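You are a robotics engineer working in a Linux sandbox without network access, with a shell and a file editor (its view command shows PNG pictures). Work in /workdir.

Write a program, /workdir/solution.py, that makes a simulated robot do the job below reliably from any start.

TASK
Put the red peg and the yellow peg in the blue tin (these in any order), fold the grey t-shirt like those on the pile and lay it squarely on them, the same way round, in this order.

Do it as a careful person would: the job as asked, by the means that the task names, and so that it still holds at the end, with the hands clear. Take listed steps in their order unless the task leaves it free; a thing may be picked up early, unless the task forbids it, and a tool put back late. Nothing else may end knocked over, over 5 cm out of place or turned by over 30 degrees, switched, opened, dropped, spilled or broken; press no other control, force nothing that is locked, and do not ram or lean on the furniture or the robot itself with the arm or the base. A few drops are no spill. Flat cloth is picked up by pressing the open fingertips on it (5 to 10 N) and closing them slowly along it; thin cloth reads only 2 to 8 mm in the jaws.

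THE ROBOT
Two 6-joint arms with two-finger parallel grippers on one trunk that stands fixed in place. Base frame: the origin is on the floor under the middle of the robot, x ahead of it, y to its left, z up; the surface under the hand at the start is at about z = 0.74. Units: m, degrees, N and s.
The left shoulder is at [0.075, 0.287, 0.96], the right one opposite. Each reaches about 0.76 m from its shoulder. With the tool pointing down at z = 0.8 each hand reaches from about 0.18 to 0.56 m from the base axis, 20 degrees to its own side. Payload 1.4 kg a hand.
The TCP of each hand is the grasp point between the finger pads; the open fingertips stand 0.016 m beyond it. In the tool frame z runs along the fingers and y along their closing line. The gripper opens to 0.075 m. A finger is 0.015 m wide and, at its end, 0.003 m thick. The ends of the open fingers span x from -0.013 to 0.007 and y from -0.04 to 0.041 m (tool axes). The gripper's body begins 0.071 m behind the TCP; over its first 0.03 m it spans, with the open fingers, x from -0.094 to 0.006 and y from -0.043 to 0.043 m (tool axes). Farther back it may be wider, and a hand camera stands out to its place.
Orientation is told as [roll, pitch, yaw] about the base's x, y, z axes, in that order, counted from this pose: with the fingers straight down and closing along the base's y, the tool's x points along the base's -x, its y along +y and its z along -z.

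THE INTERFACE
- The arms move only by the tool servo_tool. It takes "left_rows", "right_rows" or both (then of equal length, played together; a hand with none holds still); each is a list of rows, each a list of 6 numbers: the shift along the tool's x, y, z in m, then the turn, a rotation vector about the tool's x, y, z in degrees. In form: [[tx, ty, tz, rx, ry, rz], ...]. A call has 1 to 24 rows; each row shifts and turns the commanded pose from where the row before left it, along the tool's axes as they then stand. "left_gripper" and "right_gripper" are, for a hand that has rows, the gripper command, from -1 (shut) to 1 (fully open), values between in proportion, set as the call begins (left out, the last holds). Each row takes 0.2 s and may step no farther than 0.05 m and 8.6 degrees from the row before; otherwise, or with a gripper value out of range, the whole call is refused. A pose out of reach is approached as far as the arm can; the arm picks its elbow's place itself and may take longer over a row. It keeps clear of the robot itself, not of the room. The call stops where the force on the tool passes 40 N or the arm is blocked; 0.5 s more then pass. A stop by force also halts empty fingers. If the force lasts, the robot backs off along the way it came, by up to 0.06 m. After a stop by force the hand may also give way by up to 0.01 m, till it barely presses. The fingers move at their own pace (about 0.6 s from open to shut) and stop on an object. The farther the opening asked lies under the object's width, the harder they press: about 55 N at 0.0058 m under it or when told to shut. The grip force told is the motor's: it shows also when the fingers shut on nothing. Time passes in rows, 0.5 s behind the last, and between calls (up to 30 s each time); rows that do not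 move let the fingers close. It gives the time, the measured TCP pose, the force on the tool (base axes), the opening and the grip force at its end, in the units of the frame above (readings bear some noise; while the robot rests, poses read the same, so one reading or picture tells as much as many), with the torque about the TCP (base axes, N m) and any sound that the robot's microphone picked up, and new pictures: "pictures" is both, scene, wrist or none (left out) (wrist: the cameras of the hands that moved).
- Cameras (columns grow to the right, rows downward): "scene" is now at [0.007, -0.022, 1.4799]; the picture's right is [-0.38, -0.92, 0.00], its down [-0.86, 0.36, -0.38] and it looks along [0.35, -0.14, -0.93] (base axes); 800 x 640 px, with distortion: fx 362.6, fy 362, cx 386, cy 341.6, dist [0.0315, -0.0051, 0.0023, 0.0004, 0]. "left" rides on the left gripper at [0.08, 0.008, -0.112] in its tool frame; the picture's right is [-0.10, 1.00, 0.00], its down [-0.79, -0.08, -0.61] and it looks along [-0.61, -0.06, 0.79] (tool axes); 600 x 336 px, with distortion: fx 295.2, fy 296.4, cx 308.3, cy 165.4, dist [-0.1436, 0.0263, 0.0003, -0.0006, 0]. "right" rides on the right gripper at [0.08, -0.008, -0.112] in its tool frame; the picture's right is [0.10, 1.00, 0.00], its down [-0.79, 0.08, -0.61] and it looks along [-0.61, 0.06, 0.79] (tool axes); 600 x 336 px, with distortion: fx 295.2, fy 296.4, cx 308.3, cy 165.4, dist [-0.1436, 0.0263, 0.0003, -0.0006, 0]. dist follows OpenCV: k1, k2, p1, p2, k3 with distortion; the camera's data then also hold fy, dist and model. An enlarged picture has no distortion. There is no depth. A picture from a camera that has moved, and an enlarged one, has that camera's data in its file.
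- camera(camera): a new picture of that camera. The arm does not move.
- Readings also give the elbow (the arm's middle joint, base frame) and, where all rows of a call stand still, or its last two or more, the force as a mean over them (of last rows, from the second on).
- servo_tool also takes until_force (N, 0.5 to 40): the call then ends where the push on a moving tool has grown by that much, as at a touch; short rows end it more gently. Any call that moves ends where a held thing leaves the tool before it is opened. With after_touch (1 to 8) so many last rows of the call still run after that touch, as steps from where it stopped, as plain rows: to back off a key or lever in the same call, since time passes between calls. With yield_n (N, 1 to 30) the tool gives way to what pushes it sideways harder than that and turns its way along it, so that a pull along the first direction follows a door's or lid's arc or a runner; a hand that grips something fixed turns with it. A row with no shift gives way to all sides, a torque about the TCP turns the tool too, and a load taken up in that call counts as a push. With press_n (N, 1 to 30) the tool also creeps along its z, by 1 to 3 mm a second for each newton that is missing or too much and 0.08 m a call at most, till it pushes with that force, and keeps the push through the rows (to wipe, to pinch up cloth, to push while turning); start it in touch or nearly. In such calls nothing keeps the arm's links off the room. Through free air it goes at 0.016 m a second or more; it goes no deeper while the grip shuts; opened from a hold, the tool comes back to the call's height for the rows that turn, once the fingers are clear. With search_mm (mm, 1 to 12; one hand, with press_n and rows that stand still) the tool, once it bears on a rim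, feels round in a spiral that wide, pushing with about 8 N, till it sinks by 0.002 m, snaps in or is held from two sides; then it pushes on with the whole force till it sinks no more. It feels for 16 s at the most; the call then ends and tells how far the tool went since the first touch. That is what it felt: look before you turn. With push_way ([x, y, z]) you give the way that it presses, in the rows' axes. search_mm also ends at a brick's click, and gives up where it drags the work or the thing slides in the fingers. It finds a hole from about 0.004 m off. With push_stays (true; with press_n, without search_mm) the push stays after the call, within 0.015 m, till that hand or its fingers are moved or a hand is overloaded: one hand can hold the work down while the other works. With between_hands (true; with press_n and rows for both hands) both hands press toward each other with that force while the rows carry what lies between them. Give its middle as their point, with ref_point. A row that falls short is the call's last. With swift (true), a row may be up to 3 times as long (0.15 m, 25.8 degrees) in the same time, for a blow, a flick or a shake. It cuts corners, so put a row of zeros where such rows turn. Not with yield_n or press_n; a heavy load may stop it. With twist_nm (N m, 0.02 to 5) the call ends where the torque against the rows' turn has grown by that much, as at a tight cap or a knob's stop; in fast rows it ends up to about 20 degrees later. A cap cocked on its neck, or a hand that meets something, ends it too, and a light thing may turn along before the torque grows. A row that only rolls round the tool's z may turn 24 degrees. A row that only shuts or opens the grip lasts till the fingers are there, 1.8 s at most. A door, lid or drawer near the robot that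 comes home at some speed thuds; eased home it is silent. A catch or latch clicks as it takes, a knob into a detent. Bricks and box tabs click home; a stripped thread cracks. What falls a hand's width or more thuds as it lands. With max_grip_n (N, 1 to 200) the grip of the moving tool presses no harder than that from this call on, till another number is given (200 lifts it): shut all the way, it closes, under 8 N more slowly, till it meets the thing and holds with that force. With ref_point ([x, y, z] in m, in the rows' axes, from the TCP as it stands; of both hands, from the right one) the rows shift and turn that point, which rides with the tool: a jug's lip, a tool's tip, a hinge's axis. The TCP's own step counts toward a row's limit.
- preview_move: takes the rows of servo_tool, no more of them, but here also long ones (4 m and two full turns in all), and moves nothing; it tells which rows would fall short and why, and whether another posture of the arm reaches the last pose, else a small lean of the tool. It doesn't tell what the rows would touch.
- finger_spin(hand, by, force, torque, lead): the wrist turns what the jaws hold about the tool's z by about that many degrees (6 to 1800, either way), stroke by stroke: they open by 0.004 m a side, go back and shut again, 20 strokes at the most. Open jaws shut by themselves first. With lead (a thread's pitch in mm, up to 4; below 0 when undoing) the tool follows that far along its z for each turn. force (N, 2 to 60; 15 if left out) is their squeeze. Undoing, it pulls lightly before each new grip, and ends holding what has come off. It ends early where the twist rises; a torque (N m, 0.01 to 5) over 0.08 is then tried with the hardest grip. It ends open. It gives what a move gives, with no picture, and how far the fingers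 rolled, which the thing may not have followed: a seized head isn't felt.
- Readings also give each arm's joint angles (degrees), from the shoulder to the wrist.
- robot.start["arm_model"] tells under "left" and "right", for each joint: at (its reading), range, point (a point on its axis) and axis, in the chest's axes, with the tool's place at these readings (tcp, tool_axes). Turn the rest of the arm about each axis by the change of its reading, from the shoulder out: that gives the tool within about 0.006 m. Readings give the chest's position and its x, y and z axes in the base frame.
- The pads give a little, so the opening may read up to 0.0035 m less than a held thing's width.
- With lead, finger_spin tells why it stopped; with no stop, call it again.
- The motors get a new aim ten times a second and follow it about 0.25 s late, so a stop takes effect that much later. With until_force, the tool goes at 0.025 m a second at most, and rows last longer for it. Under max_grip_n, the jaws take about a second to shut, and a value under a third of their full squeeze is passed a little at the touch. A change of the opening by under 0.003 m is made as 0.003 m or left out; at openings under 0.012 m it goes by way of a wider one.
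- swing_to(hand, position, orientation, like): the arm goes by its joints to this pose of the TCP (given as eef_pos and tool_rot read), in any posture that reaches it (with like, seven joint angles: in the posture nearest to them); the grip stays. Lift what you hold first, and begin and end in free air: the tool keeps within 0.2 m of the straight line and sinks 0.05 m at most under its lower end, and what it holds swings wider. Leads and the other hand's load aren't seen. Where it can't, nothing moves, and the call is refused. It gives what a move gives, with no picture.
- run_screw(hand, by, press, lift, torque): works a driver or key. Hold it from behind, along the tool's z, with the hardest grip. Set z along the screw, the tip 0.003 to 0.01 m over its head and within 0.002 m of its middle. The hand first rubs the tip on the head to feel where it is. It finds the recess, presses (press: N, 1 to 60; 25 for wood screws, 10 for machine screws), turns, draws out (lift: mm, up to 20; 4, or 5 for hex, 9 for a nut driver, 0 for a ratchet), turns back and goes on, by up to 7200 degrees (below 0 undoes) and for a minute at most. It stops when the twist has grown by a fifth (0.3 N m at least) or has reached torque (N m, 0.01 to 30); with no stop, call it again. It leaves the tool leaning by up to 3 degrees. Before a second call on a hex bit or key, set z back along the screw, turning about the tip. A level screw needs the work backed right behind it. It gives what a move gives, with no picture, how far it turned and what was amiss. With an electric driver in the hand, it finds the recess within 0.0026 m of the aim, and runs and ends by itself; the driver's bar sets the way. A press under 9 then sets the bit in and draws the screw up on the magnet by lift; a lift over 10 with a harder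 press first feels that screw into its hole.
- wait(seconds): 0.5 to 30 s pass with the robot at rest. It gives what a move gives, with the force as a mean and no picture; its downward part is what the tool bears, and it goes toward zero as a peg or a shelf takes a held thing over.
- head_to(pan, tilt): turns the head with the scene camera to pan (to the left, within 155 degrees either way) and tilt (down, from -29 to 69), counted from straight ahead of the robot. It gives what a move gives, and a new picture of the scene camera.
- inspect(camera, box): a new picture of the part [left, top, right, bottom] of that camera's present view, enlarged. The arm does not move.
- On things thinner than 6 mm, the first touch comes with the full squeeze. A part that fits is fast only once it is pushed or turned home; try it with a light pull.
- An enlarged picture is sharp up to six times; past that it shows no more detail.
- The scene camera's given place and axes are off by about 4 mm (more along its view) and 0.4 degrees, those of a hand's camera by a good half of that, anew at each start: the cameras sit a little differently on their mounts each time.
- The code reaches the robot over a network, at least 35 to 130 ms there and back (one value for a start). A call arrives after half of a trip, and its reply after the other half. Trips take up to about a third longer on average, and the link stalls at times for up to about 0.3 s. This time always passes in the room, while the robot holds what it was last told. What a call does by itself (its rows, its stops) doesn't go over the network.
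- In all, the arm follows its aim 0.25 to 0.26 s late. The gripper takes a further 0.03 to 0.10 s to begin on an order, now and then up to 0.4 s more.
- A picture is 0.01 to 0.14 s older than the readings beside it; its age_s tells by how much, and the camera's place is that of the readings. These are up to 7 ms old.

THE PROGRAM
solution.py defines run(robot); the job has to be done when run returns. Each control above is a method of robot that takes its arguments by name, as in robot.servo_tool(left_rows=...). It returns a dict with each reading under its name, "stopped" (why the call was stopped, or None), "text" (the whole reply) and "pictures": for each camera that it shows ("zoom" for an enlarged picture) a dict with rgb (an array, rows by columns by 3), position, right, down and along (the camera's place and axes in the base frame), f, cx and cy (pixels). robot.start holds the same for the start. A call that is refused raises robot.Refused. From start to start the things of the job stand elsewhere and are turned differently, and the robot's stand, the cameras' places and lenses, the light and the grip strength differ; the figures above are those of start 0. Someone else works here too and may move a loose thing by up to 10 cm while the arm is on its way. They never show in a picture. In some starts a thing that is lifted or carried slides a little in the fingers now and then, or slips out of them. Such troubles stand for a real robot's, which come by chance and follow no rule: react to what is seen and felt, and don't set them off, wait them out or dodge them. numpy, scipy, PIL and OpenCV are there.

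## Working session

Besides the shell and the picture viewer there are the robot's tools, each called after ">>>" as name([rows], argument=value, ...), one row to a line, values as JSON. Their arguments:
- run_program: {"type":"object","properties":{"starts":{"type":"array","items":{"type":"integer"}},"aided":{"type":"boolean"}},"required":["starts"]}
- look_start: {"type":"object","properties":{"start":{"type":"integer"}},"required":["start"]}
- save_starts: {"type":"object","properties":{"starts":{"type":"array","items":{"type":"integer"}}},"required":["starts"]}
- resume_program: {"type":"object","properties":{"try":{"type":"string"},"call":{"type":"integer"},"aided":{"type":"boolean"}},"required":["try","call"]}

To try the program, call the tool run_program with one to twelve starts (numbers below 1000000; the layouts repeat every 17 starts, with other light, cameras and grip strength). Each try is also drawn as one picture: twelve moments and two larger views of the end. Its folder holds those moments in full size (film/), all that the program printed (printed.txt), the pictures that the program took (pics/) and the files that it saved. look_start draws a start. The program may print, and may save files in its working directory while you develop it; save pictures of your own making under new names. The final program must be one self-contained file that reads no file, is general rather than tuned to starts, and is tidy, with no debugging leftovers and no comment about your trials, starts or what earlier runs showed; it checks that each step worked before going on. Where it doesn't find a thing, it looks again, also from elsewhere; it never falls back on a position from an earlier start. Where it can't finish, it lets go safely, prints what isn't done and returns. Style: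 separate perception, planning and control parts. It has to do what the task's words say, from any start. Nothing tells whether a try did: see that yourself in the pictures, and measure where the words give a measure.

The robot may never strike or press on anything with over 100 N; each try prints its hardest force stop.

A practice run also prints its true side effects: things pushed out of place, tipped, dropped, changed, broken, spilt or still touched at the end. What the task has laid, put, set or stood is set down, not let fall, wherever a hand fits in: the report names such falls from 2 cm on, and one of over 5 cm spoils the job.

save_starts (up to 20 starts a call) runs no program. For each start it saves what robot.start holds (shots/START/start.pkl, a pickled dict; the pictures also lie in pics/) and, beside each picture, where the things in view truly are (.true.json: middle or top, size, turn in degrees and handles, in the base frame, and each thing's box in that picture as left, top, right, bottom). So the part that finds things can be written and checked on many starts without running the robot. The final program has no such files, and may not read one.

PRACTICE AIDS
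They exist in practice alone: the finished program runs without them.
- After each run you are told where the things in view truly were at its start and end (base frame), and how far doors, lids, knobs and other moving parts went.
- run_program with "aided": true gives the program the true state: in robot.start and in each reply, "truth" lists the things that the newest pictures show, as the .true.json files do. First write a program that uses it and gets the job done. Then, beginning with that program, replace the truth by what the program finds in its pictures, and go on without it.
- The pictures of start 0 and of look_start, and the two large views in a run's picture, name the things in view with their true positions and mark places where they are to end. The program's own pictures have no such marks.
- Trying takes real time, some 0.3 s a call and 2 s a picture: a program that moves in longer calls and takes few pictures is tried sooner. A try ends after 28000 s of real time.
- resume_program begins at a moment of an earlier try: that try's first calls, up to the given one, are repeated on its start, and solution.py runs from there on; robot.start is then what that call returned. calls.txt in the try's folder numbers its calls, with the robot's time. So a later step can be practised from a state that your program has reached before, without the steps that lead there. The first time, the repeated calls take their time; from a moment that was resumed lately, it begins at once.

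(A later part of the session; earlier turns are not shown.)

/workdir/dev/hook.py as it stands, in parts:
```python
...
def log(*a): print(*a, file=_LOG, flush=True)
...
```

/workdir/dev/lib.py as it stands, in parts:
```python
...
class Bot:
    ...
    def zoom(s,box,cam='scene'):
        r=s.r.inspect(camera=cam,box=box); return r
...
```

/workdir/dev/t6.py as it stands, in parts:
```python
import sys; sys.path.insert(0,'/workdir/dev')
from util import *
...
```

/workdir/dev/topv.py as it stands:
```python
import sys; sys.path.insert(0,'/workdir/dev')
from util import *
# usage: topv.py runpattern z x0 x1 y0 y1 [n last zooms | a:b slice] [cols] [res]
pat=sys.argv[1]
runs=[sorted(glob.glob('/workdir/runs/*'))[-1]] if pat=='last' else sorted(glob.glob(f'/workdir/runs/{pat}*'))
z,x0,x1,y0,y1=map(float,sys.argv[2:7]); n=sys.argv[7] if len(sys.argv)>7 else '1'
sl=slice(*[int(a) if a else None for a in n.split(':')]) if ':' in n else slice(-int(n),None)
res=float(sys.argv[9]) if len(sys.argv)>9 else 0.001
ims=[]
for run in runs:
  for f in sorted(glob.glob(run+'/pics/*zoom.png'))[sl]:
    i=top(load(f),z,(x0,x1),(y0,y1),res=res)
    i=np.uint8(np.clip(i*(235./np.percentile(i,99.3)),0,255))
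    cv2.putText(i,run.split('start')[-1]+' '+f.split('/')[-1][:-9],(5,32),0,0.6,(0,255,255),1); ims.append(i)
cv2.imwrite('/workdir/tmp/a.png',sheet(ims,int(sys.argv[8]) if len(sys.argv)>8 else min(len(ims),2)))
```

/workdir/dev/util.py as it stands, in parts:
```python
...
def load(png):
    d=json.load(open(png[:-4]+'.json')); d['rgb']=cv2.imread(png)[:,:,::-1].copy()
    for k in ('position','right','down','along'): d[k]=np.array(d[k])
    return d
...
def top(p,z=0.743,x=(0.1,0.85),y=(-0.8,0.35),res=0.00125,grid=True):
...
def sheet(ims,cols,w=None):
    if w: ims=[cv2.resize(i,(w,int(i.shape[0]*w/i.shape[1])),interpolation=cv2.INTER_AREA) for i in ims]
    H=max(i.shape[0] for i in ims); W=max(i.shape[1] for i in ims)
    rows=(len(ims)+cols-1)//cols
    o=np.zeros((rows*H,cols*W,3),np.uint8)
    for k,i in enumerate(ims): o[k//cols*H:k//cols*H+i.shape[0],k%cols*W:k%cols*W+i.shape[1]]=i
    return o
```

View /workdir/tmp/a.png

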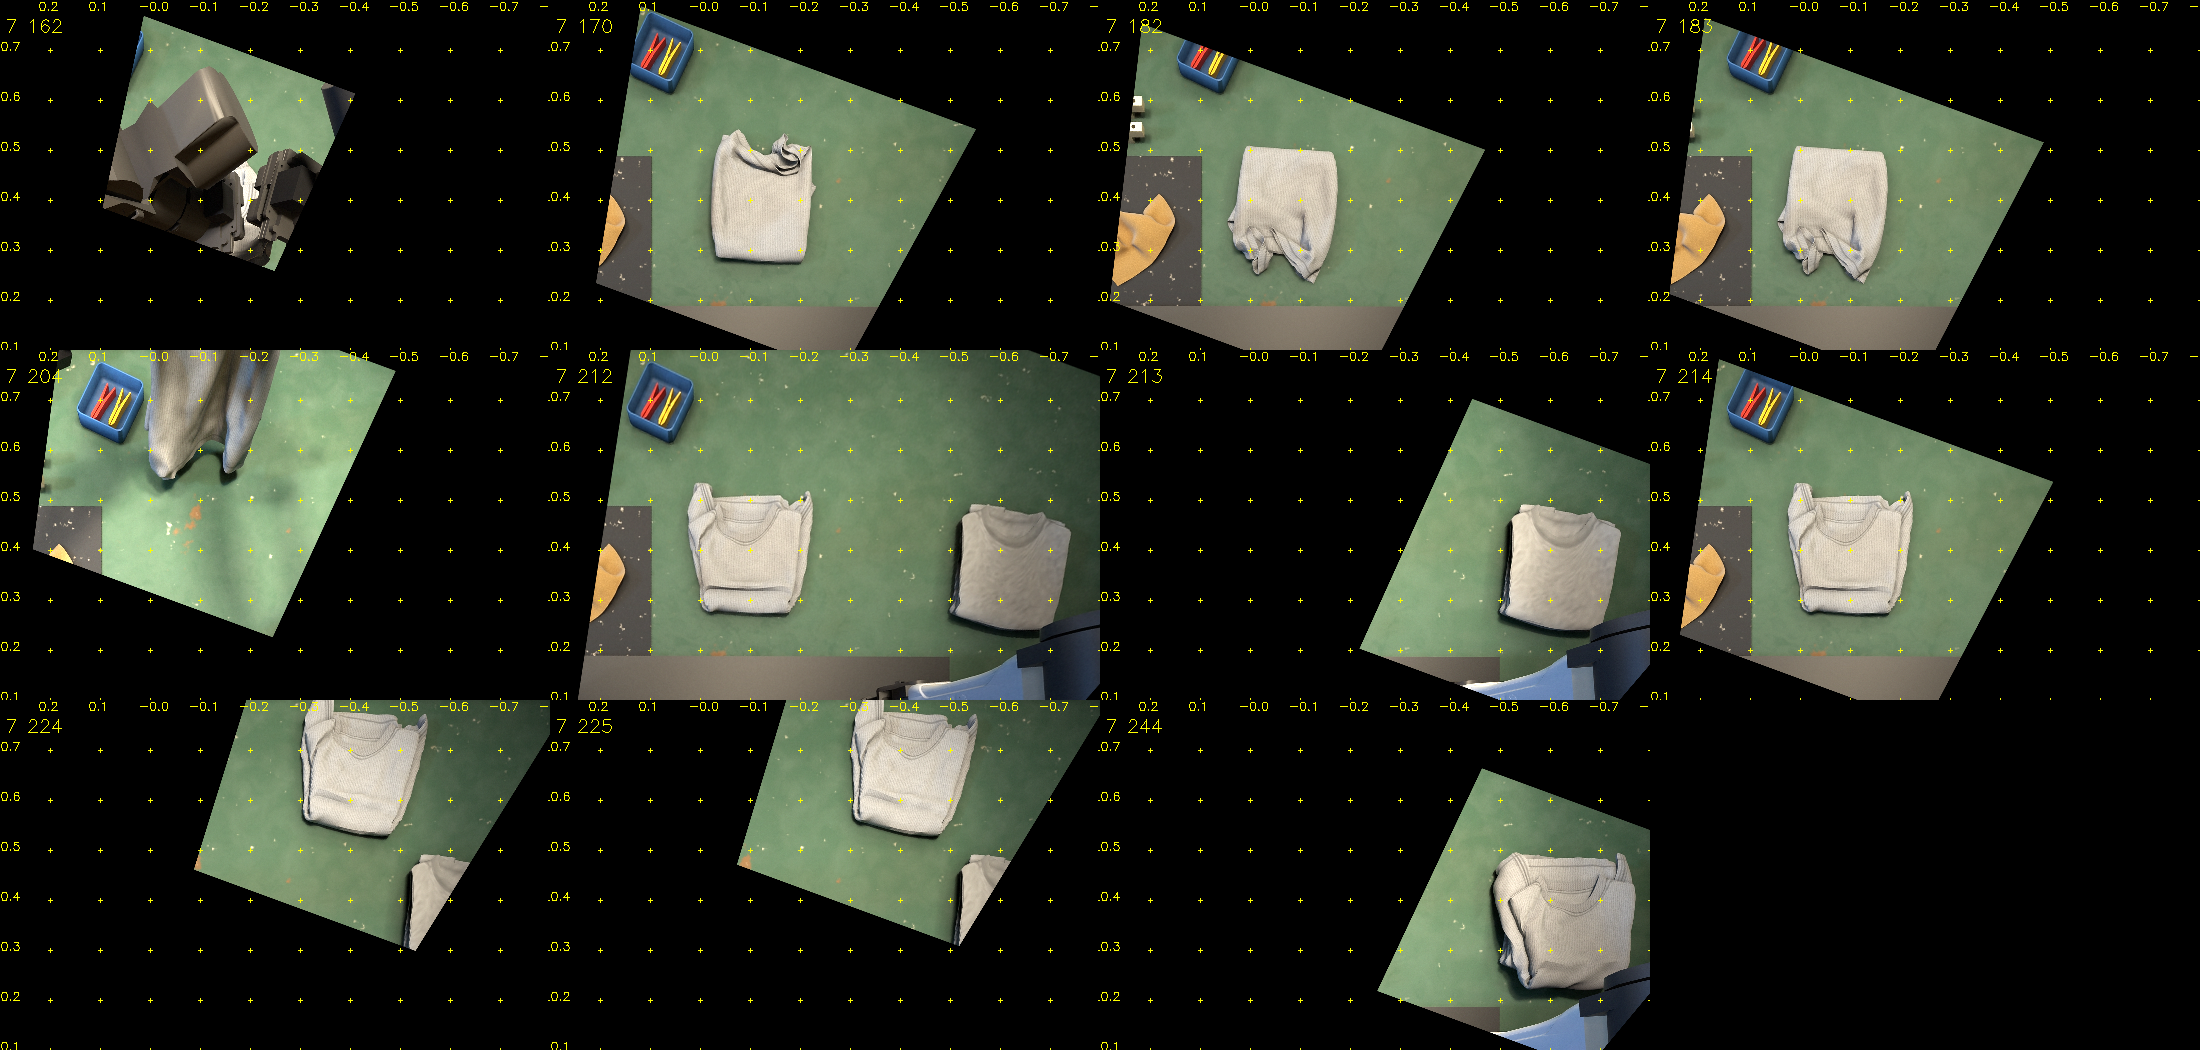

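```bash
cd /workdir && python dev/topv.py 031_start9 0.75 0.1 0.8 -0.7 0.2 16 4 0.002; cp tmp/a.png tmp/b.png; python dev/topv.py 031_start[03] 0.75 0.1 0.8 -0.5 0.3 5 5 0.002;  grep -n "== " runs/031_start9/log.txt | cut -c1-60; tail -22 runs/031_start3/log.txt | cut -c1-260; tail -22 runs/031_start0/log.txt | cut -c1-260
```

```text
1:== 0 put the red peg in the tin; after call 0; tin=None sh
38:== 1 put the yellow peg in the tin; after call 23; tin=Bo
71:== 2 fold the shirt's left side in; after call 44; tin=Bo
123:== 3 fold its right side in; after call 75; tin=Box([0.6
167:== 4 fold its hem up; after call 101; tin=Box([0.6691 0.
257:== 5 turn it round; after call 151; tin=Box([0.6691 0.12
297:== 6 turn it face up; after call 173; tin=Box([0.6691 0.
342:== 7 bring it beside the pile; after call 200; tin=Box([
368:== 8 lay it on the pile; after call 213; tin=Box([0.6691
403:== end; after call 235; tin=Box([0.6691 0.1254],0.6,[0.1
120  210.7 servo l15 [0.218 0.055 1.039] [-88.  32.  12.] F[ 0.  0. -1.] w1.8 g4 r15 [ 0.223 -0.072  1.018] [ 87.  28. -10.] F[-1. -2. -1.] w1.8 g52 
      d l[ 1. -2. -0.] r[ 2.  8. -9.]
121    0.0 inspe pic:zoom 
      T ('grey t-shirt', [[0.213, -0.031, 1.018], [0.204, 0.022, 1.02], [0.421, -0.018, 0.755], [0.423, 0.028, 0.758]], [0.515, -0.013, 0.742], 1.033)
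   > find_neck: Frame([ 0.5183 -0.0128],-3.9)
122  215.5 servo l18 [0.502 0.067 0.805] [-88.  26. -11.] F[-4.  1.  0.] w1.8 g4 r18 [ 0.496 -0.09   0.79 ] [80. 26. 14.] F[-5. -2.  1.] w1.8 g52 
      d l[-1.  9.  1.] r[  0. -11.  -1.]
123  216.2 servo l1 [0.506 0.06  0.803] [-89.  27. -10.] F[-5.  2.  0.] w1.8 g4 r1 [ 0.5  -0.08  0.79] [81. 27. 14.] F[-4. -1. -0.] w1.8 g52 
      d l[ 4.  1. -0.] r[ 4. -1. -1.]
124  217.2 servo l1 [0.502 0.06  0.799] [-88.  27. -11.] F[ 5. -2. -0.] w27.8 g0 r1 [ 0.497 -0.079  0.79 ] [81. 27. 16.] F[-4. -1.  0.] w27.8 g0 
125  218.6 servo l4 [0.538 0.053 0.854] [-93.  30.  -2.] F[-1. -1. -1.] w27.8 g0 r4 [ 0.506 -0.085  0.854] [82. 28. 14.] F[ 1.  0. -1.] w27.8 g0 
      ! left hand out of reach, approached as far as the arm can: row 4 (row 4: joint 4 at its end (1 is at the shoulder); short by 0.011 m and 0.0 degrees)
      d l[ 37. -16. -14.] r[ 3.  3. -5.]
SETBACK the left hand did not get where it was sent
== end; after call 125; tin=Box([0.666  0.2912],-4.6,[0.104 0.094]) shirt=Frame([ 0.2203 -0.0032],1.2) bundle=Box([ 0.4146 -0.0058],-3.9,[0.244 0.215]) pile=None
126  223.9 servo l24 [0.272 0.422 1.028] [9. 5. 3.] F[2. 1. 2.] w27.8 g0 r24 [ 0.118 -0.574  0.973] [-72.  11.  -0.] F[ 0. -0. -2.] w27.8 g0 
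127  224.9 servo l3 [0.25  0.427 1.036] [15.  4.  4.] F[ 2. -0.  1.] w27.8 g0 r3 [ 0.072 -0.575  0.986] [-86.  11.  -2.] F[-0.  2. -1.] w27.8 g0 
      ! left hand out of reach, approached as far as the arm can: row 2 (row 2: joint 4 at its end (1 is at the shoulder); short by 0.014 m and 4.0 degrees)
128  225.9 servo l2 [0.238 0.42  0.986] [20.  8.  1.] F[2. 1. 1.] w27.8 g0 r2 [ 0.066 -0.564  0.966] [-88.   9.  -1.] F[ 0. -1.  2.] w27.8 g0 
      d l[-12.   0.   1.] r[-4.  6.  1.]
129    0.0 inspe pic:zoom 
      T ('grey t-shirt', [[0.529, -0.073, 0.745], [0.539, 0.037, 0.742], [0.42, -0.018, 0.755], [0.42, 0.026, 0.756]], [0.515, -0.013, 0.742], 0.781)
155  289.5 servo l1 [0.435 0.057 0.744] [-62.  26. -10.] F[ 0. -1.  8.] w4.4 g55 
156  295.1 servo r24 [ 0.463 -0.152  0.859] [79. 24.  6.] F[-2.  0. -1.] w50.0 g0 
157  296.3 servo r3 [ 0.452 -0.118  0.793] [87. 24.  8.] F[-1.  0.  1.] w50.0 g0 
      d r[-9.  3.  1.]
158    0.0 camer pic:right 
   > fit [ 4. -9.  1.] [0.3 0.7 4.6] 123 0.65
159  297.7 servo r3 [ 0.462 -0.111  0.762] [88. 25.  6.] F[-2. -1.  2.] w50.0 g0 
      d r[ 4.  1. -1.]
160  298.7 servo r2 [ 0.458 -0.111  0.759] [87. 25.  7.] F[ 3.  0. -0.] w50.0 g0 
      d r[ 1.  1. -3.]
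161  300.1 servo r4 [ 0.457 -0.11   0.747] [86. 25.  7.] F[ 0. -1.  7.] w50.0 g0 P 
      d r[-0.  2. -4.]
162  301.3 servo r2 [ 0.457 -0.11   0.747] [86. 25.  7.] F[ 0. -1.  8.] w50.0 g0 P 
163  302.8 servo r1 [ 0.451 -0.109  0.747] [85. 26.  9.] F[-3. -2.  8.] w30.2 g1 P 
164  304.0 servo r1 [ 0.448 -0.109  0.75 ] [84. 26. 10.] F[ 1. -1.  6.] w11.0 g5 P stopped in row 1 (right hand): the held thing left the tool; the commanded pose is now the measured one
SETBACK a move was stopped (stopped in row 1 (right hand): the held thing left the tool; the commanded pose is now the measured one)
== end; after call 164; tin=Box([0.6259 0.1629],-10.9,[0.104 0.094]) shirt=Frame([ 0.231  -0.0356],2.0) bundle=Box([ 0.3789 -0.0435],191.8,[0.1864 0.24  ]) pile=None
165  309.4 servo l24 [0.295 0.401 0.969] [ 8. 13. -1.] F[-0. -1. -1.] w4.1 g55 r24 [ 0.141 -0.572  0.948] [-65.  13.   2.] F[-0. -2. -0.] w13.2 g0 
166  310.9 servo l4 [0.253 0.417 0.985] [19. 10. -0.] F[ 1. -0. -2.] w4.1 g55 r4 [ 0.07  -0.571  0.961] [-87.  10.   1.] F[ 0.  2. -1.] w13.2 g0 
      d l[ 3. -3.  0.] r[ 0. -1. -4.]
167    0.0 inspe pic:zoom 
      T ('grey t-shirt', [[0.187, 0.404, 0.958], [0.217, 0.395, 0.777], [0.387, 0.17, 0.746], [0.363, 0.16, 0.743]], [0.372, 0.117, 0.742], 1.007)
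```

View /workdir/tmp/b.png

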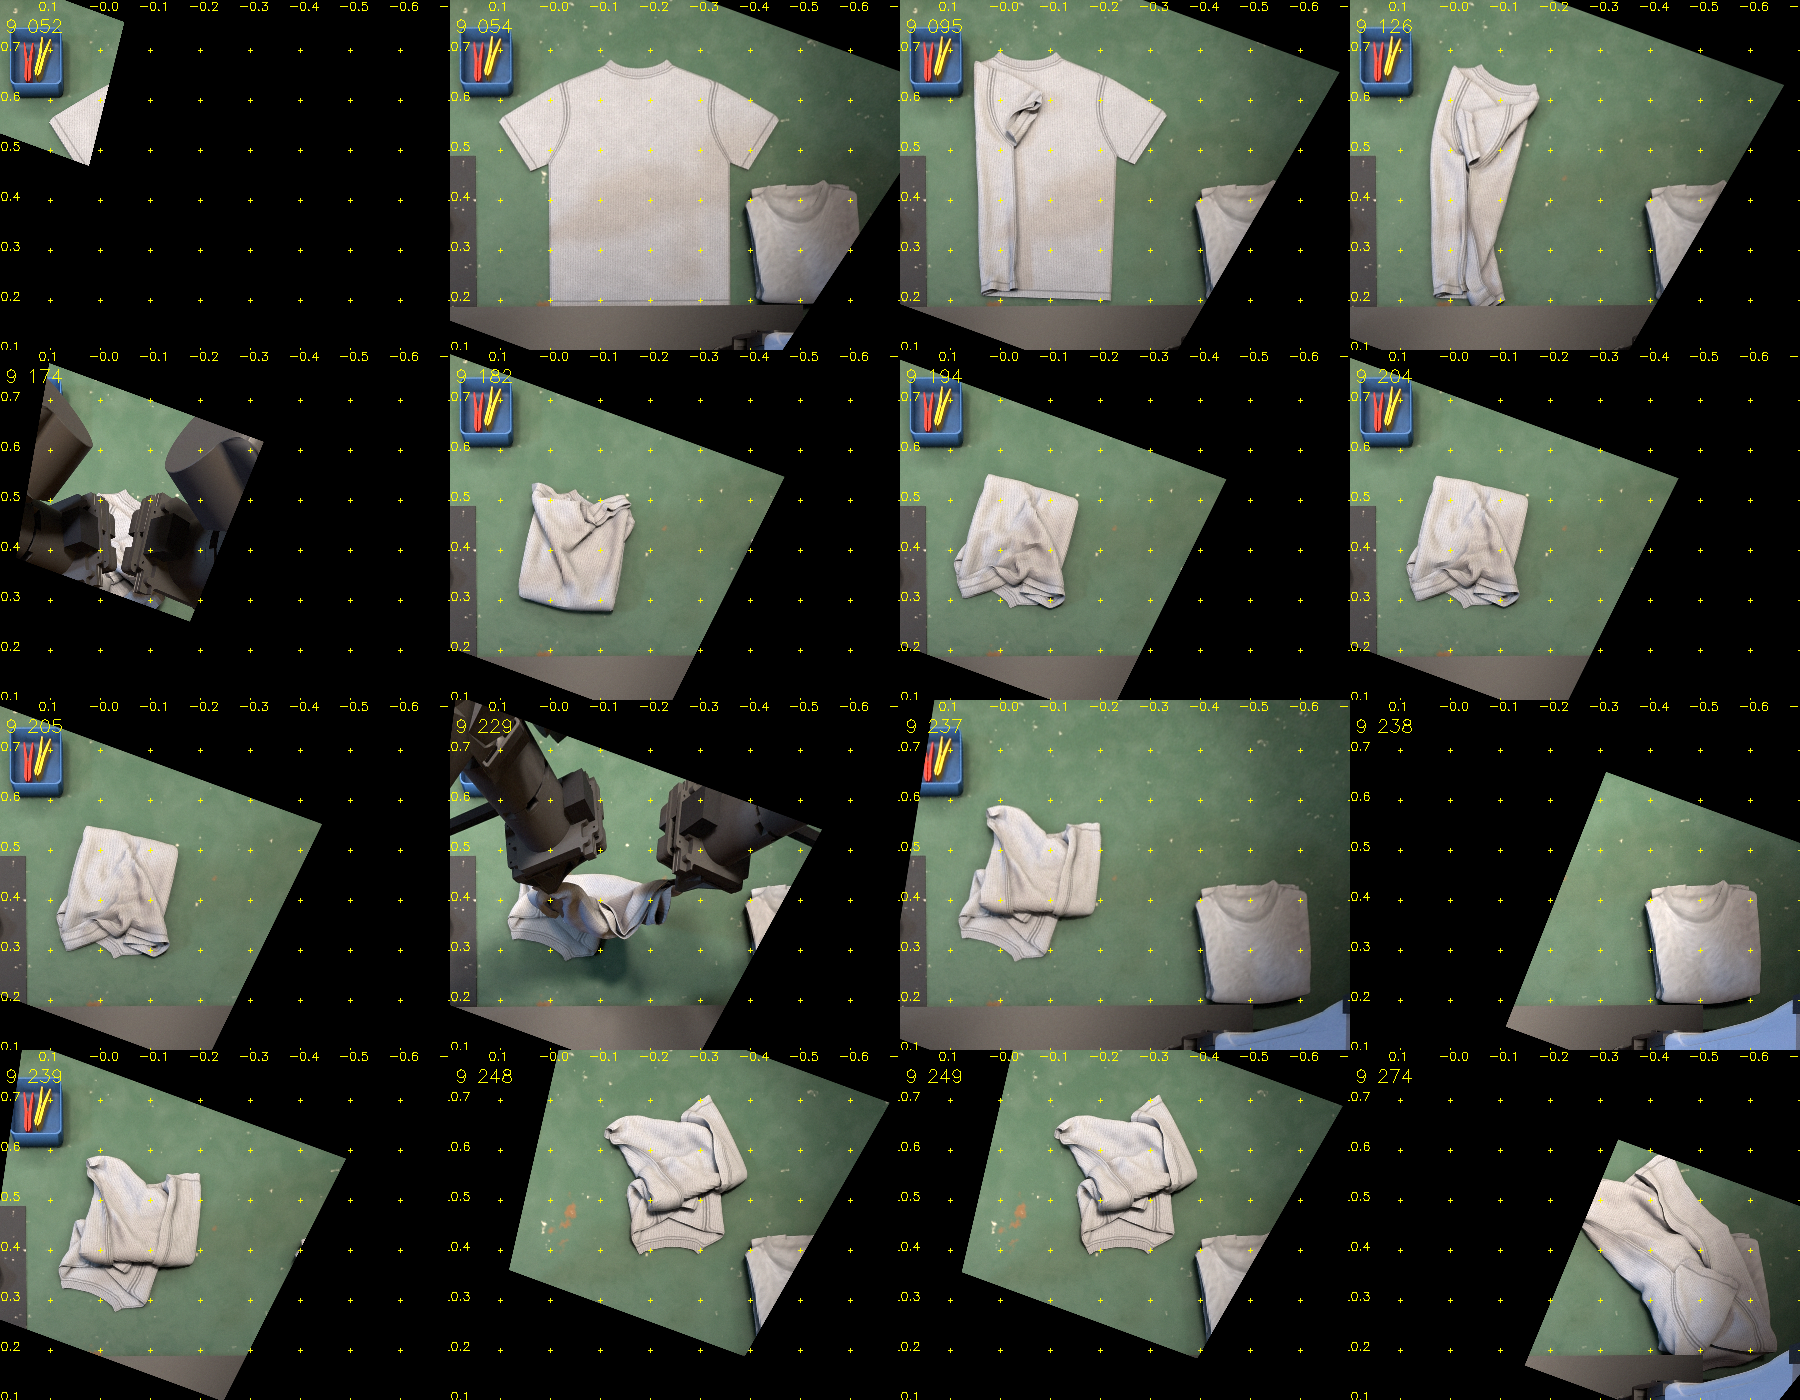

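View /workdir/tmp/a.png

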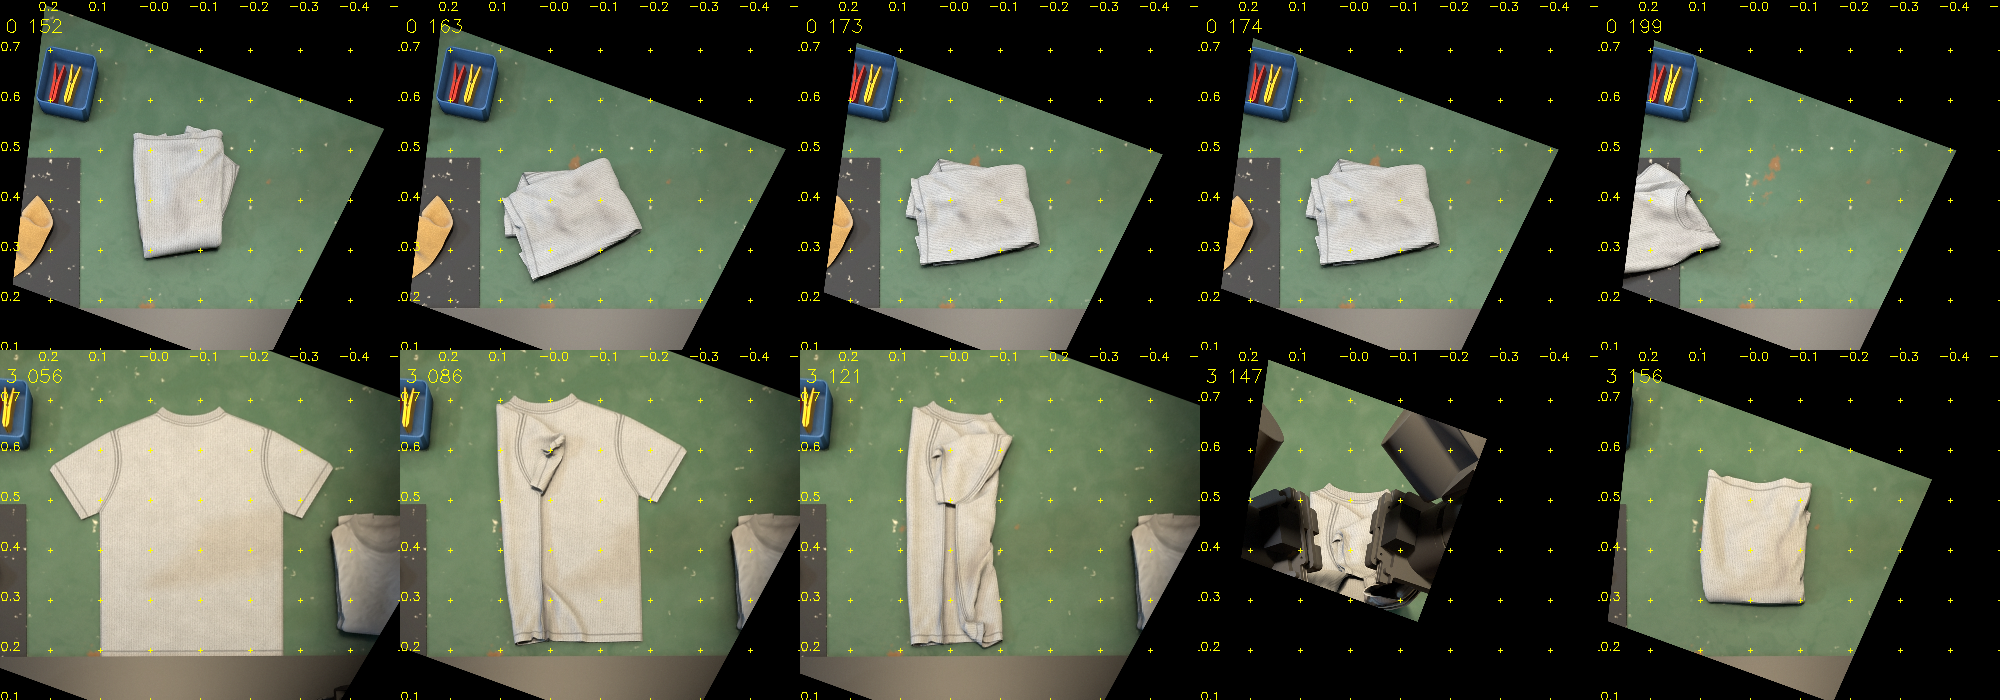

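```bash
cd /workdir && sed -n '/== 5/,/== 6/p' runs/031_start0/log.txt | grep -v "^      T" | cut -c1-170; sed -n '/== 3/,/== 4/p' runs/031_start7/log.txt | grep -v "^      T" | cut -c1-200 | head -16; python dev/topv.py 027_start0 0.75 0.15 0.65 -0.3 0.2 6 3 0.001; ls runs
```

```text
== 5 turn it round; after call 122; tin=Box([0.6259 0.1629],-10.9,[0.104 0.094]) shirt=Frame([ 0.231  -0.0356],2.0) bundle=Box([ 0.4076 -0.0533],1.2,[0.244 0.215]) pile=N
123  228.3 servo l24 [0.271 0.419 0.984] [14. 11. -1.] F[1. 1. 1.] w27.6 g0 r24 [ 0.097 -0.572  0.953] [-79.  10.   2.] F[-0. -0. -1.] w27.5 g0 
124  229.3 servo l2 [0.253 0.424 0.99 ] [19. 10. -1.] F[ 1. -0.  0.] w27.6 g0 r2 [ 0.073 -0.571  0.958] [-87.   9.   1.] F[-0. -0. -1.] w27.5 g0 
      d l[3. 4. 5.] r[ 3. -1. -7.]
125    0.0 inspe pic:zoom 
   > find_bundle: (Box([ 0.4175 -0.0637],6.1,[0.2382 0.1847]), Outline(area 0.0436))
126  235.3 servo r24 [ 0.423 -0.071  0.857] [-57.   0.  -0.] F[-2. -1. -1.] w75.0 g0 
127  236.3 servo r2 [ 0.418 -0.072  0.789] [-57.   0.  -1.] F[1. 0. 2.] w75.0 g0 
      d r[ 1. -9.  6.]
128  237.9 servo r5 [ 0.419 -0.063  0.753] [-57.   0.   0.] F[-0. -2.  5.] w75.0 g1 P 
      d r[  2.   0. -10.]
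129  238.9 servo r2 [ 0.419 -0.064  0.751] [-57.  -0.  -0.] F[-2. -3.  8.] w75.0 g0 P 
130  244.4 servo r24 [ 0.366 -0.06   0.752] [80. -3.  0.] F[-0. -1.  7.] w74.9 g0 P 
131  246.6 servo r8 [ 0.376 -0.058  0.753] [126.  -3.  -0.] F[ 0. -0.  7.] w74.8 g0 P 
      d r[ 6. -8.  3.]
132  247.8 servo r3 [ 0.378 -0.049  0.806] [128.  -0.  -2.] F[ 0.  0. -1.] w75.0 g0 
      d r[ 2.  9. -7.]
133  253.3 servo r24 [ 0.271 -0.533  0.934] [-19.   6.  -1.] F[ 0. -1. -1.] w75.0 g0 
134  256.1 servo r11 [ 0.077 -0.574  0.97 ] [-86.  10.  -0.] F[ 0.  0. -1.] w75.0 g0 
      d r[ 7. -4.  5.]
135    0.0 inspe pic:zoom 
   > find_bundle: (Box([ 0.3708 -0.0362],205.2,[0.1826 0.2397]), Outline(area 0.0437))
136  261.6 servo r24 [ 0.388 -0.07   0.859] [49.  1.  1.] F[-2. -1.  1.] w75.0 g0 
137  262.9 servo r3 [ 0.37  -0.041  0.789] [55. -1.  1.] F[-0.  0.  1.] w75.0 g0 
      d r[-1. -5.  6.]
138  264.5 servo r5 [ 0.371 -0.038  0.754] [56. -0. -0.] F[-2.  0.  8.] w74.9 g0 P 
      d r[ 1. -2. -8.]
139  265.5 servo r2 [ 0.371 -0.038  0.754] [56. -0. -0.] F[-1.  1.  7.] w74.9 g0 P 
140  267.7 servo r8 [ 0.382 -0.043  0.753] [26.  3.  0.] F[1. 1. 8.] w74.9 g0 P 
      d r[12.  7. -1.]
141  268.9 servo r3 [ 0.38  -0.045  0.807] [25.  2.  0.] F[ 0.  0. -1.] w75.0 g0 
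      d r[-2. -1. -6.]
142  274.3 servo r24 [ 0.101 -0.571  0.963] [-82.  10.  -1.] F[-0. -2.  0.] w75.0 g0 
143  275.3 servo r2 [ 0.062 -0.569  0.971] [-89.  10.  -1.] F[ 0.  0. -1.] w75.0 g0 
      d r[-8.  1.  6.]
144    0.0 inspe pic:zoom 
   > find_bundle: (Box([ 0.379  -0.0433],192.1,[0.1863 0.2403]), Outline(area 0.0439))
== 6 turn it face up; after call 144; tin=Box([0.6259 0.1629],-10.9,[0.104 0.094]) shirt=Frame([ 0.231  -0.0356],2.0) bundle=Box([ 0.379  -0.0433],192.1,[0.1863 0.2403]) 
== 3 fold its right side in; after call 69; tin=Box([0.6873 0.0777],-23.2,[0.104 0.094]) shirt=Frame([ 0.23 -0.12],0.0) bundle=None pile=None
 70  117.2 servo l24 [0.247 0.419 0.994] [21. 10.  0.] F[ 1. -0. -0.] w28.2 g0 r24 [ 0.071 -0.573  0.971] [-89.  11.   0.] F[ 0. -0. -1.] w27.4 g0 
 71  118.0 servo l1 [0.246 0.418 0.994] [21. 10.  0.] F[1. 1. 1.] w28.2 g0 r1 [ 0.071 -0.572  0.972] [-88.  11.   0.] F[-0.  0. -2.] w27.4 g0 
      d l[-4. -2.  9.] r[ 1. -2.  7.]
 72    0.0 inspe pic:zoom 
   > find_half_folded_shirt: (Frame([ 0.2192 -0.1127],-0.0), Outline(area 0.1353), [0.0699 0.1069])
 73  123.6 servo l24 [ 0.325 -0.21   0.871] [-71.  38.   0.] F[-2.  2. -0.] w40.2 g0 
 74  125.2 servo l5 [ 0.244 -0.279  0.79 ] [-80.  40.  -0.] F[0. 1. 1.] w40.2 g0 
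      d l[-5.  7.  1.]
 75    0.0 camer pic:left 
   > fit [ -5.   7. -10.] [1.1 2.  1.5] 174 1.0
 76  126.6 servo l3 [ 0.256 -0.298  0.768] [-80.  43.   0.] F[ 1. -0.  1.] w40.2 g0 
      d l[ 2. -6.  2.]
 77  127.6 servo l2 [ 0.255 -0.294  0.763] [-80.  43.  -0.] F[-1.  3.  0.] w40.2 g0 
      d l[ 1. -2. -1.]
 78  129.0 servo l4 [ 0.255 -0.296  0.749] [-80.  43.   0.] F[-1.  1.  4.] w40.0 g0 P 
002_start1
003_start0
004_start0
005_start0
006_start0
007_start0
008_start0
009_start0
010_start0
011_start0
012_start0
013_start0
014_start0
015_start0
016_start0
017_start0
018_start0
019_start0
020_start0
021_start0
022_start0
022_start7
022_start8
023_start3
024_start0
024_start1
024_start2
024_start3
024_start4
024_start5
024_start6
024_start7
024_start8
025_start10
025_start11
025_start12
025_start13
025_start14
025_start15
025_start16
025_start9
026_start0
026_start2
026_start8
027_start0
027_start3
027_start7
027_start8
028_start0
029_start0
029_start1
029_start3
029_start7
029_start8
029_start9
030_start3
031_start0
031_start1
031_start3
031_start7
031_start8
031_start9
```

View /workdir/tmp/a.png

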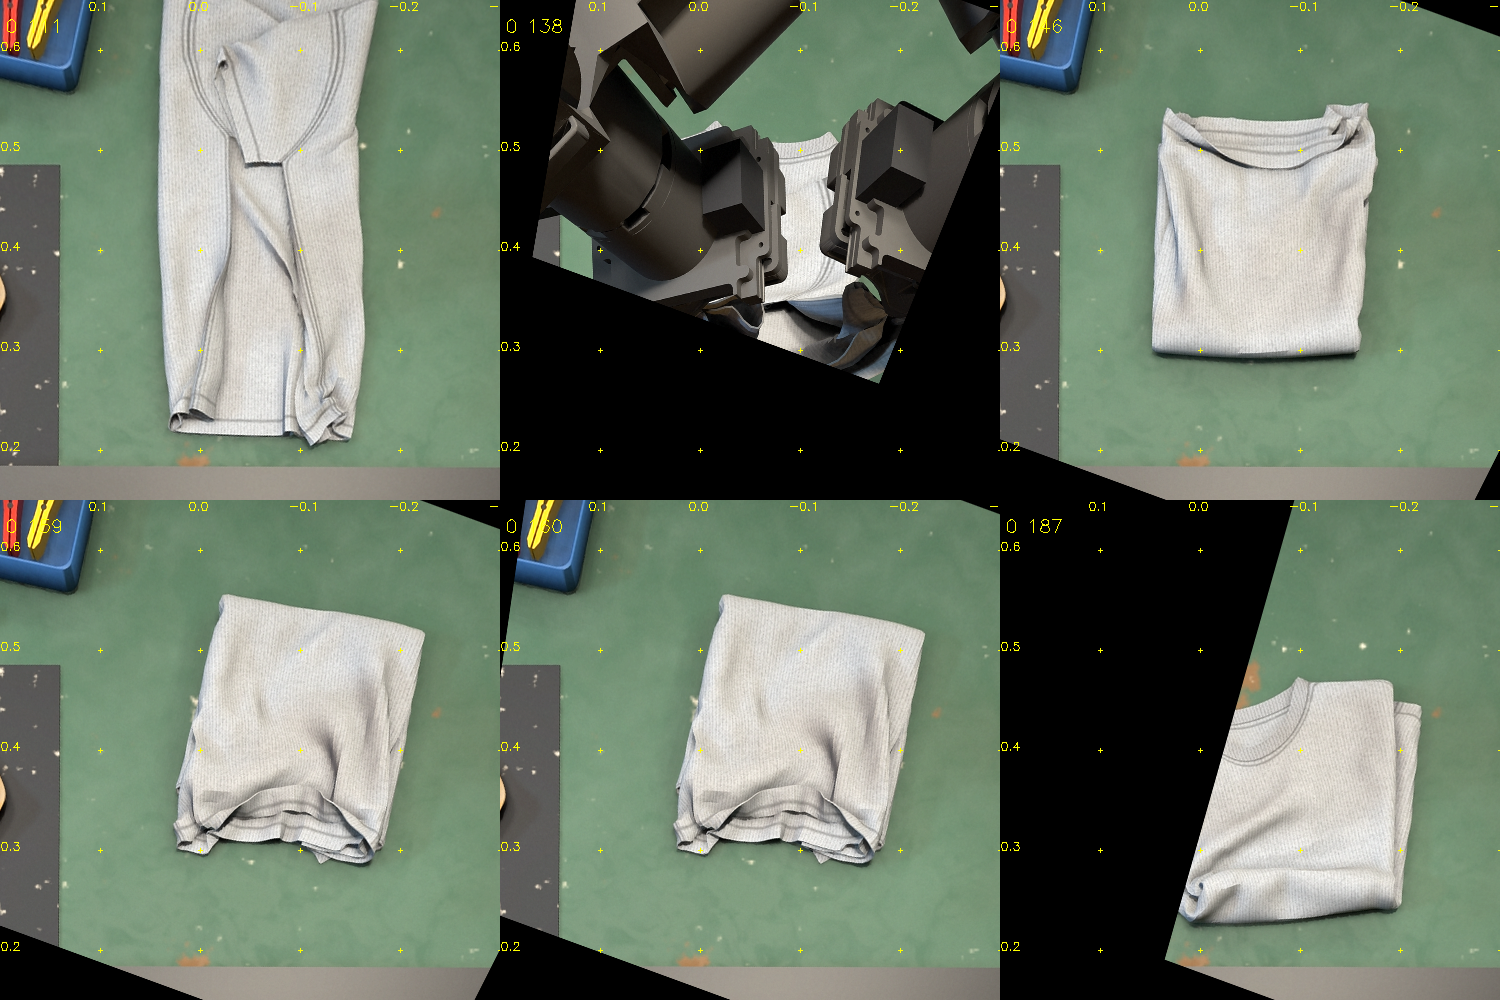

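```bash
cd /workdir && for s in 9 3 0; do sed -n '/== 3/,/== 4/p' runs/031_start$s/log.txt | grep -v "^      d" | cut -c1-230 | grep -E "fit|find|T |l2?[0-9]+ .* r[0-9]|g(1[0-9]|5[0-9]|[2-9]) $|!" | tail -12;  sed -n '/== 4/,/== 5/p' runs/031_start$s/log.txt | grep -E "T |find_b" | head -2 | cut -c1-200; echo; done; python - <<'E'
import sys; sys.path.insert(0,'/workdir/dev')
from util import *
ims=[]
for s in (9,3,0,7):
    L=open(f'/workdir/runs/031_start{s}/log.txt').read()
    zs=sorted(glob.glob(f'/workdir/runs/031_start{s}/pics/*zoom.png'))
    import re
    n=len(re.findall('pic:zoom',L[:L.index('find_half_folded')]))
    off=len(zs)//len(re.findall('pic:zoom',L))
    for f in zs[n-1:n+1]:
        i=top(load(f),0.745,(0.17,0.75),(-0.42,0.14),res=0.0011)
        i=np.uint8(np.clip(i*(235./np.percentile(i,99.3)),0,255)); cv2.putText(i,f'{s} '+f[-12:-9],(5,32),0,0.6,(0,255,255),1); ims.append(i)
cv2.imwrite('/workdir/tmp/a.png',sheet(ims,4))
E
```

```text
 76  118.1 servo l24 [0.27  0.418 0.989] [18. 12.  1.] F[1. 1. 1.] w28.1 g0 r24 [ 0.102 -0.571  0.959] [-84.   9.   2.] F[ 0.  0. -1.] w27.6 g0 
 77  119.1 servo l2 [0.247 0.42  0.994] [21. 10.  1.] F[1. 0. 0.] w28.1 g0 r2 [ 0.075 -0.573  0.963] [-88.  10.  -0.] F[-0. -1. -1.] w27.6 g0 
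      T ('grey t-shirt', [[0.199, -0.222, 0.742], [0.22, -0.029, 0.765], [0.594, -0.079, 0.761], [0.582, -0.33, 0.742]], [0.685, -0.058, 0.742], 0.774)
   > find_half_folded_shirt: (Frame([ 0.2083 -0.0418],-2.1), Outline(area 0.1429), [0.0826 0.1141])
   > fit [ 3.  7. -7.] [1.5 1.2 1.3] 128 1.0
 87  137.6 servo l1 [ 0.233 -0.228  0.748] [-90.  25.   1.] F[-1.  4.  7.] w3.8 g17 
   > fit [8. 2. 2.] [-1.1  0.4 -0.8] 120 0.28
 97  152.6 servo r1 [ 0.57  -0.313  0.735] [18. 22.  1.] F[-5.  1.  7.] w2.4 g59 
 98  158.3 servo l24 [ 0.23  -0.071  0.754] [ 33. -15. -29.] F[ 2. -0.  0.] w3.6 g15 r24 [ 0.57  -0.032  0.749] [30. 37. -0.] F[-2.  0.  2.] w2.4 g59 
 99  159.0 servo l1 [ 0.236 -0.074  0.755] [ 36. -15. -30.] F[ 3. -1.  0.] w3.6 g14 r1 [ 0.578 -0.028  0.756] [30. 39. -0.] F[-2. -1. -0.] w2.4 g59 
100  160.0 servo l1 [ 0.238 -0.076  0.757] [ 36. -15. -31.] F[ 2. -1. -1.] w28.3 g0 r1 [ 0.583 -0.026  0.759] [30. 41. -0.] F[ 2.  1. -1.] w28.3 g0 
101  161.3 servo l4 [ 0.244 -0.06   0.825] [ 37. -15. -31.] F[-1. -0. -1.] w28.6 g0 r4 [ 0.588 -0.001  0.83 ] [31. 42. -1.] F[ 1. -0. -1.] w28.3 g0 
      T ('grey t-shirt', [[0.2, -0.089, 0.76], [0.218, -0.03, 0.752], [0.546, -0.094, 0.757], [0.572, -0.029, 0.76]], [0.641, -0.112, 0.742], 0.779)
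   > find_bundle: (Box([ 0.4335 -0.0437],-4.8,[0.4633 0.1554]), Outline(area 0.0728))

 68  112.3 servo l24 [0.268 0.415 0.992] [19. 12.  1.] F[ 1. -0.  1.] w27.6 g0 r24 [ 0.105 -0.571  0.972] [-84.  10.   2.] F[ 0. -2.  1.] w28.1 g0 
 69  113.2 servo l2 [0.246 0.416 0.998] [21. 10.  1.] F[-0. -0. -0.] w27.6 g0 r2 [ 0.075 -0.571  0.976] [-88.  11.   0.] F[ 0. -2.  1.] w28.1 g0 
      T ('grey t-shirt', [[0.219, -0.181, 0.742], [0.219, 0.018, 0.762], [0.597, -0.004, 0.765], [0.605, -0.263, 0.742]], [0.693, 0.014, 0.742], 0.773)
   > find_half_folded_shirt: (Frame([ 0.2203 -0.0032],1.2), Outline(area 0.1426), [0.0839 0.1075])
   > fit [ 8. 16. -3.] [ 5.4 -0.7 -2.7] 227 0.98
 83  136.8 servo l1 [ 0.248 -0.19   0.751] [-65.  20.  -1.] F[ 1. -0.  9.] w2.6 g11 
   > fit [ 6.  1. -0.] [-1.9 -0.4 -3.3] 131 0.85
 91  153.8 servo r1 [ 0.591 -0.254  0.742] [18. 23.  2.] F[-6.  0.  7.] w2.3 g52 
 92  159.3 servo l23 [ 0.238 -0.041  0.756] [ 33. -15. -28.] F[ 0. -0.  2.] w2.6 g11 r23 [0.58  0.018 0.756] [30. 38. -1.] F[-0.  1.  2.] w2.3 g52 
 93  160.3 servo l1 [ 0.246 -0.046  0.76 ] [ 36. -15. -31.] F[ 0.  0. -0.] w2.6 g10 r1 [0.584 0.022 0.761] [30. 40. -1.] F[ 3.  2. -1.] w2.3 g52 
 94  161.2 servo l1 [ 0.247 -0.047  0.76 ] [ 36. -15. -31.] F[ 2. -1. -0.] w27.6 g0 r1 [0.585 0.024 0.762] [30. 40. -1.] F[-0. -0. -0.] w28.3 g0 
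 95  162.7 servo l4 [ 0.249 -0.028  0.827] [ 37. -15. -32.] F[-0. -0. -2.] w27.6 g0 r4 [0.586 0.048 0.832] [31. 42. -0.] F[-0. -1. -0.] w28.3 g0 
      T ('grey t-shirt', [[0.25, -0.062, 0.768], [0.212, 0.02, 0.758], [0.581, -0.018, 0.756], [0.587, 0.027, 0.758]], [0.673, -0.02, 0.742], 0.774)
   > find_bundle: (Box([ 0.4462 -0.0045],0.5,[0.4664 0.1831]), Outline(area 0.0859))

 70  115.2 servo l24 [0.267 0.416 0.981] [19. 12.  0.] F[2. 0. 2.] w28.1 g0 r24 [ 0.103 -0.57   0.963] [-84.   9.   2.] F[ 0. -2.  1.] w27.5 g0 
 71  116.3 servo l2 [0.244 0.419 0.988] [21. 10.  0.] F[1. 0. 1.] w28.1 g0 r2 [ 0.072 -0.571  0.968] [-88.  10.   1.] F[-0. -1. -0.] w27.5 g0 
      T ('grey t-shirt', [[0.242, -0.21, 0.742], [0.233, -0.009, 0.757], [0.631, -0.047, 0.757], [0.631, -0.287, 0.742]], [0.713, -0.008, 0.742], 0.768)
   > find_half_folded_shirt: (Frame([ 0.231  -0.0356],2.0), Outline(area 0.1382), [0.0874 0.0915])
   > fit [-2.  3. -3.] [ 2.7 -0.7 -3.5] 218 1.0
 81  135.2 servo l1 [ 0.273 -0.219  0.748] [-60.  30.  -0.] F[-1.  2.  8.] w3.7 g10 
   > fit [-7. -0. -3.] [ 0.7 -0.  -3.8] 124 0.93
 89  147.6 servo r1 [ 0.619 -0.281  0.741] [18. 23.  1.] F[-3.  1.  9.] w2.3 g55 
 90  153.0 servo l22 [ 0.258 -0.05   0.751] [ 34. -14. -27.] F[-0. -1.  1.] w3.4 g9 r22 [ 0.605 -0.031  0.755] [30. 38. -1.] F[-0. -0.  2.] w2.3 g55 
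 91  153.9 servo l1 [ 0.267 -0.065  0.757] [ 36. -15. -30.] F[-0.  1.  1.] w3.4 g8 r1 [ 0.607 -0.027  0.758] [30. 40. -1.] F[-1. -1. -1.] w2.3 g54 
 92  159.5 servo l1 [ 0.268 -0.068  0.759] [ 36. -15. -31.] F[ 0. -1.  1.] w28.4 g0 r1 [ 0.608 -0.025  0.759] [31. 40. -1.] F[-0. -0.  0.] w28.3 g0 
 93  160.9 servo l4 [ 0.273 -0.051  0.826] [ 37. -15. -32.] F[-1. -0. -2.] w28.4 g0 r4 [ 0.61  -0.     0.829] [31. 42. -0.] F[ 0. -0. -2.] w28.3 g0 
      T ('grey t-shirt', [[0.231, -0.074, 0.761], [0.223, -0.018, 0.757], [0.622, -0.051, 0.754], [0.61, -0.017, 0.756]], [0.701, -0.033, 0.742], 0.773)
   > find_bundle: (Box([ 0.4577 -0.0335],0.3,[0.479  0.1603]), Outline(area 0.0793))
```

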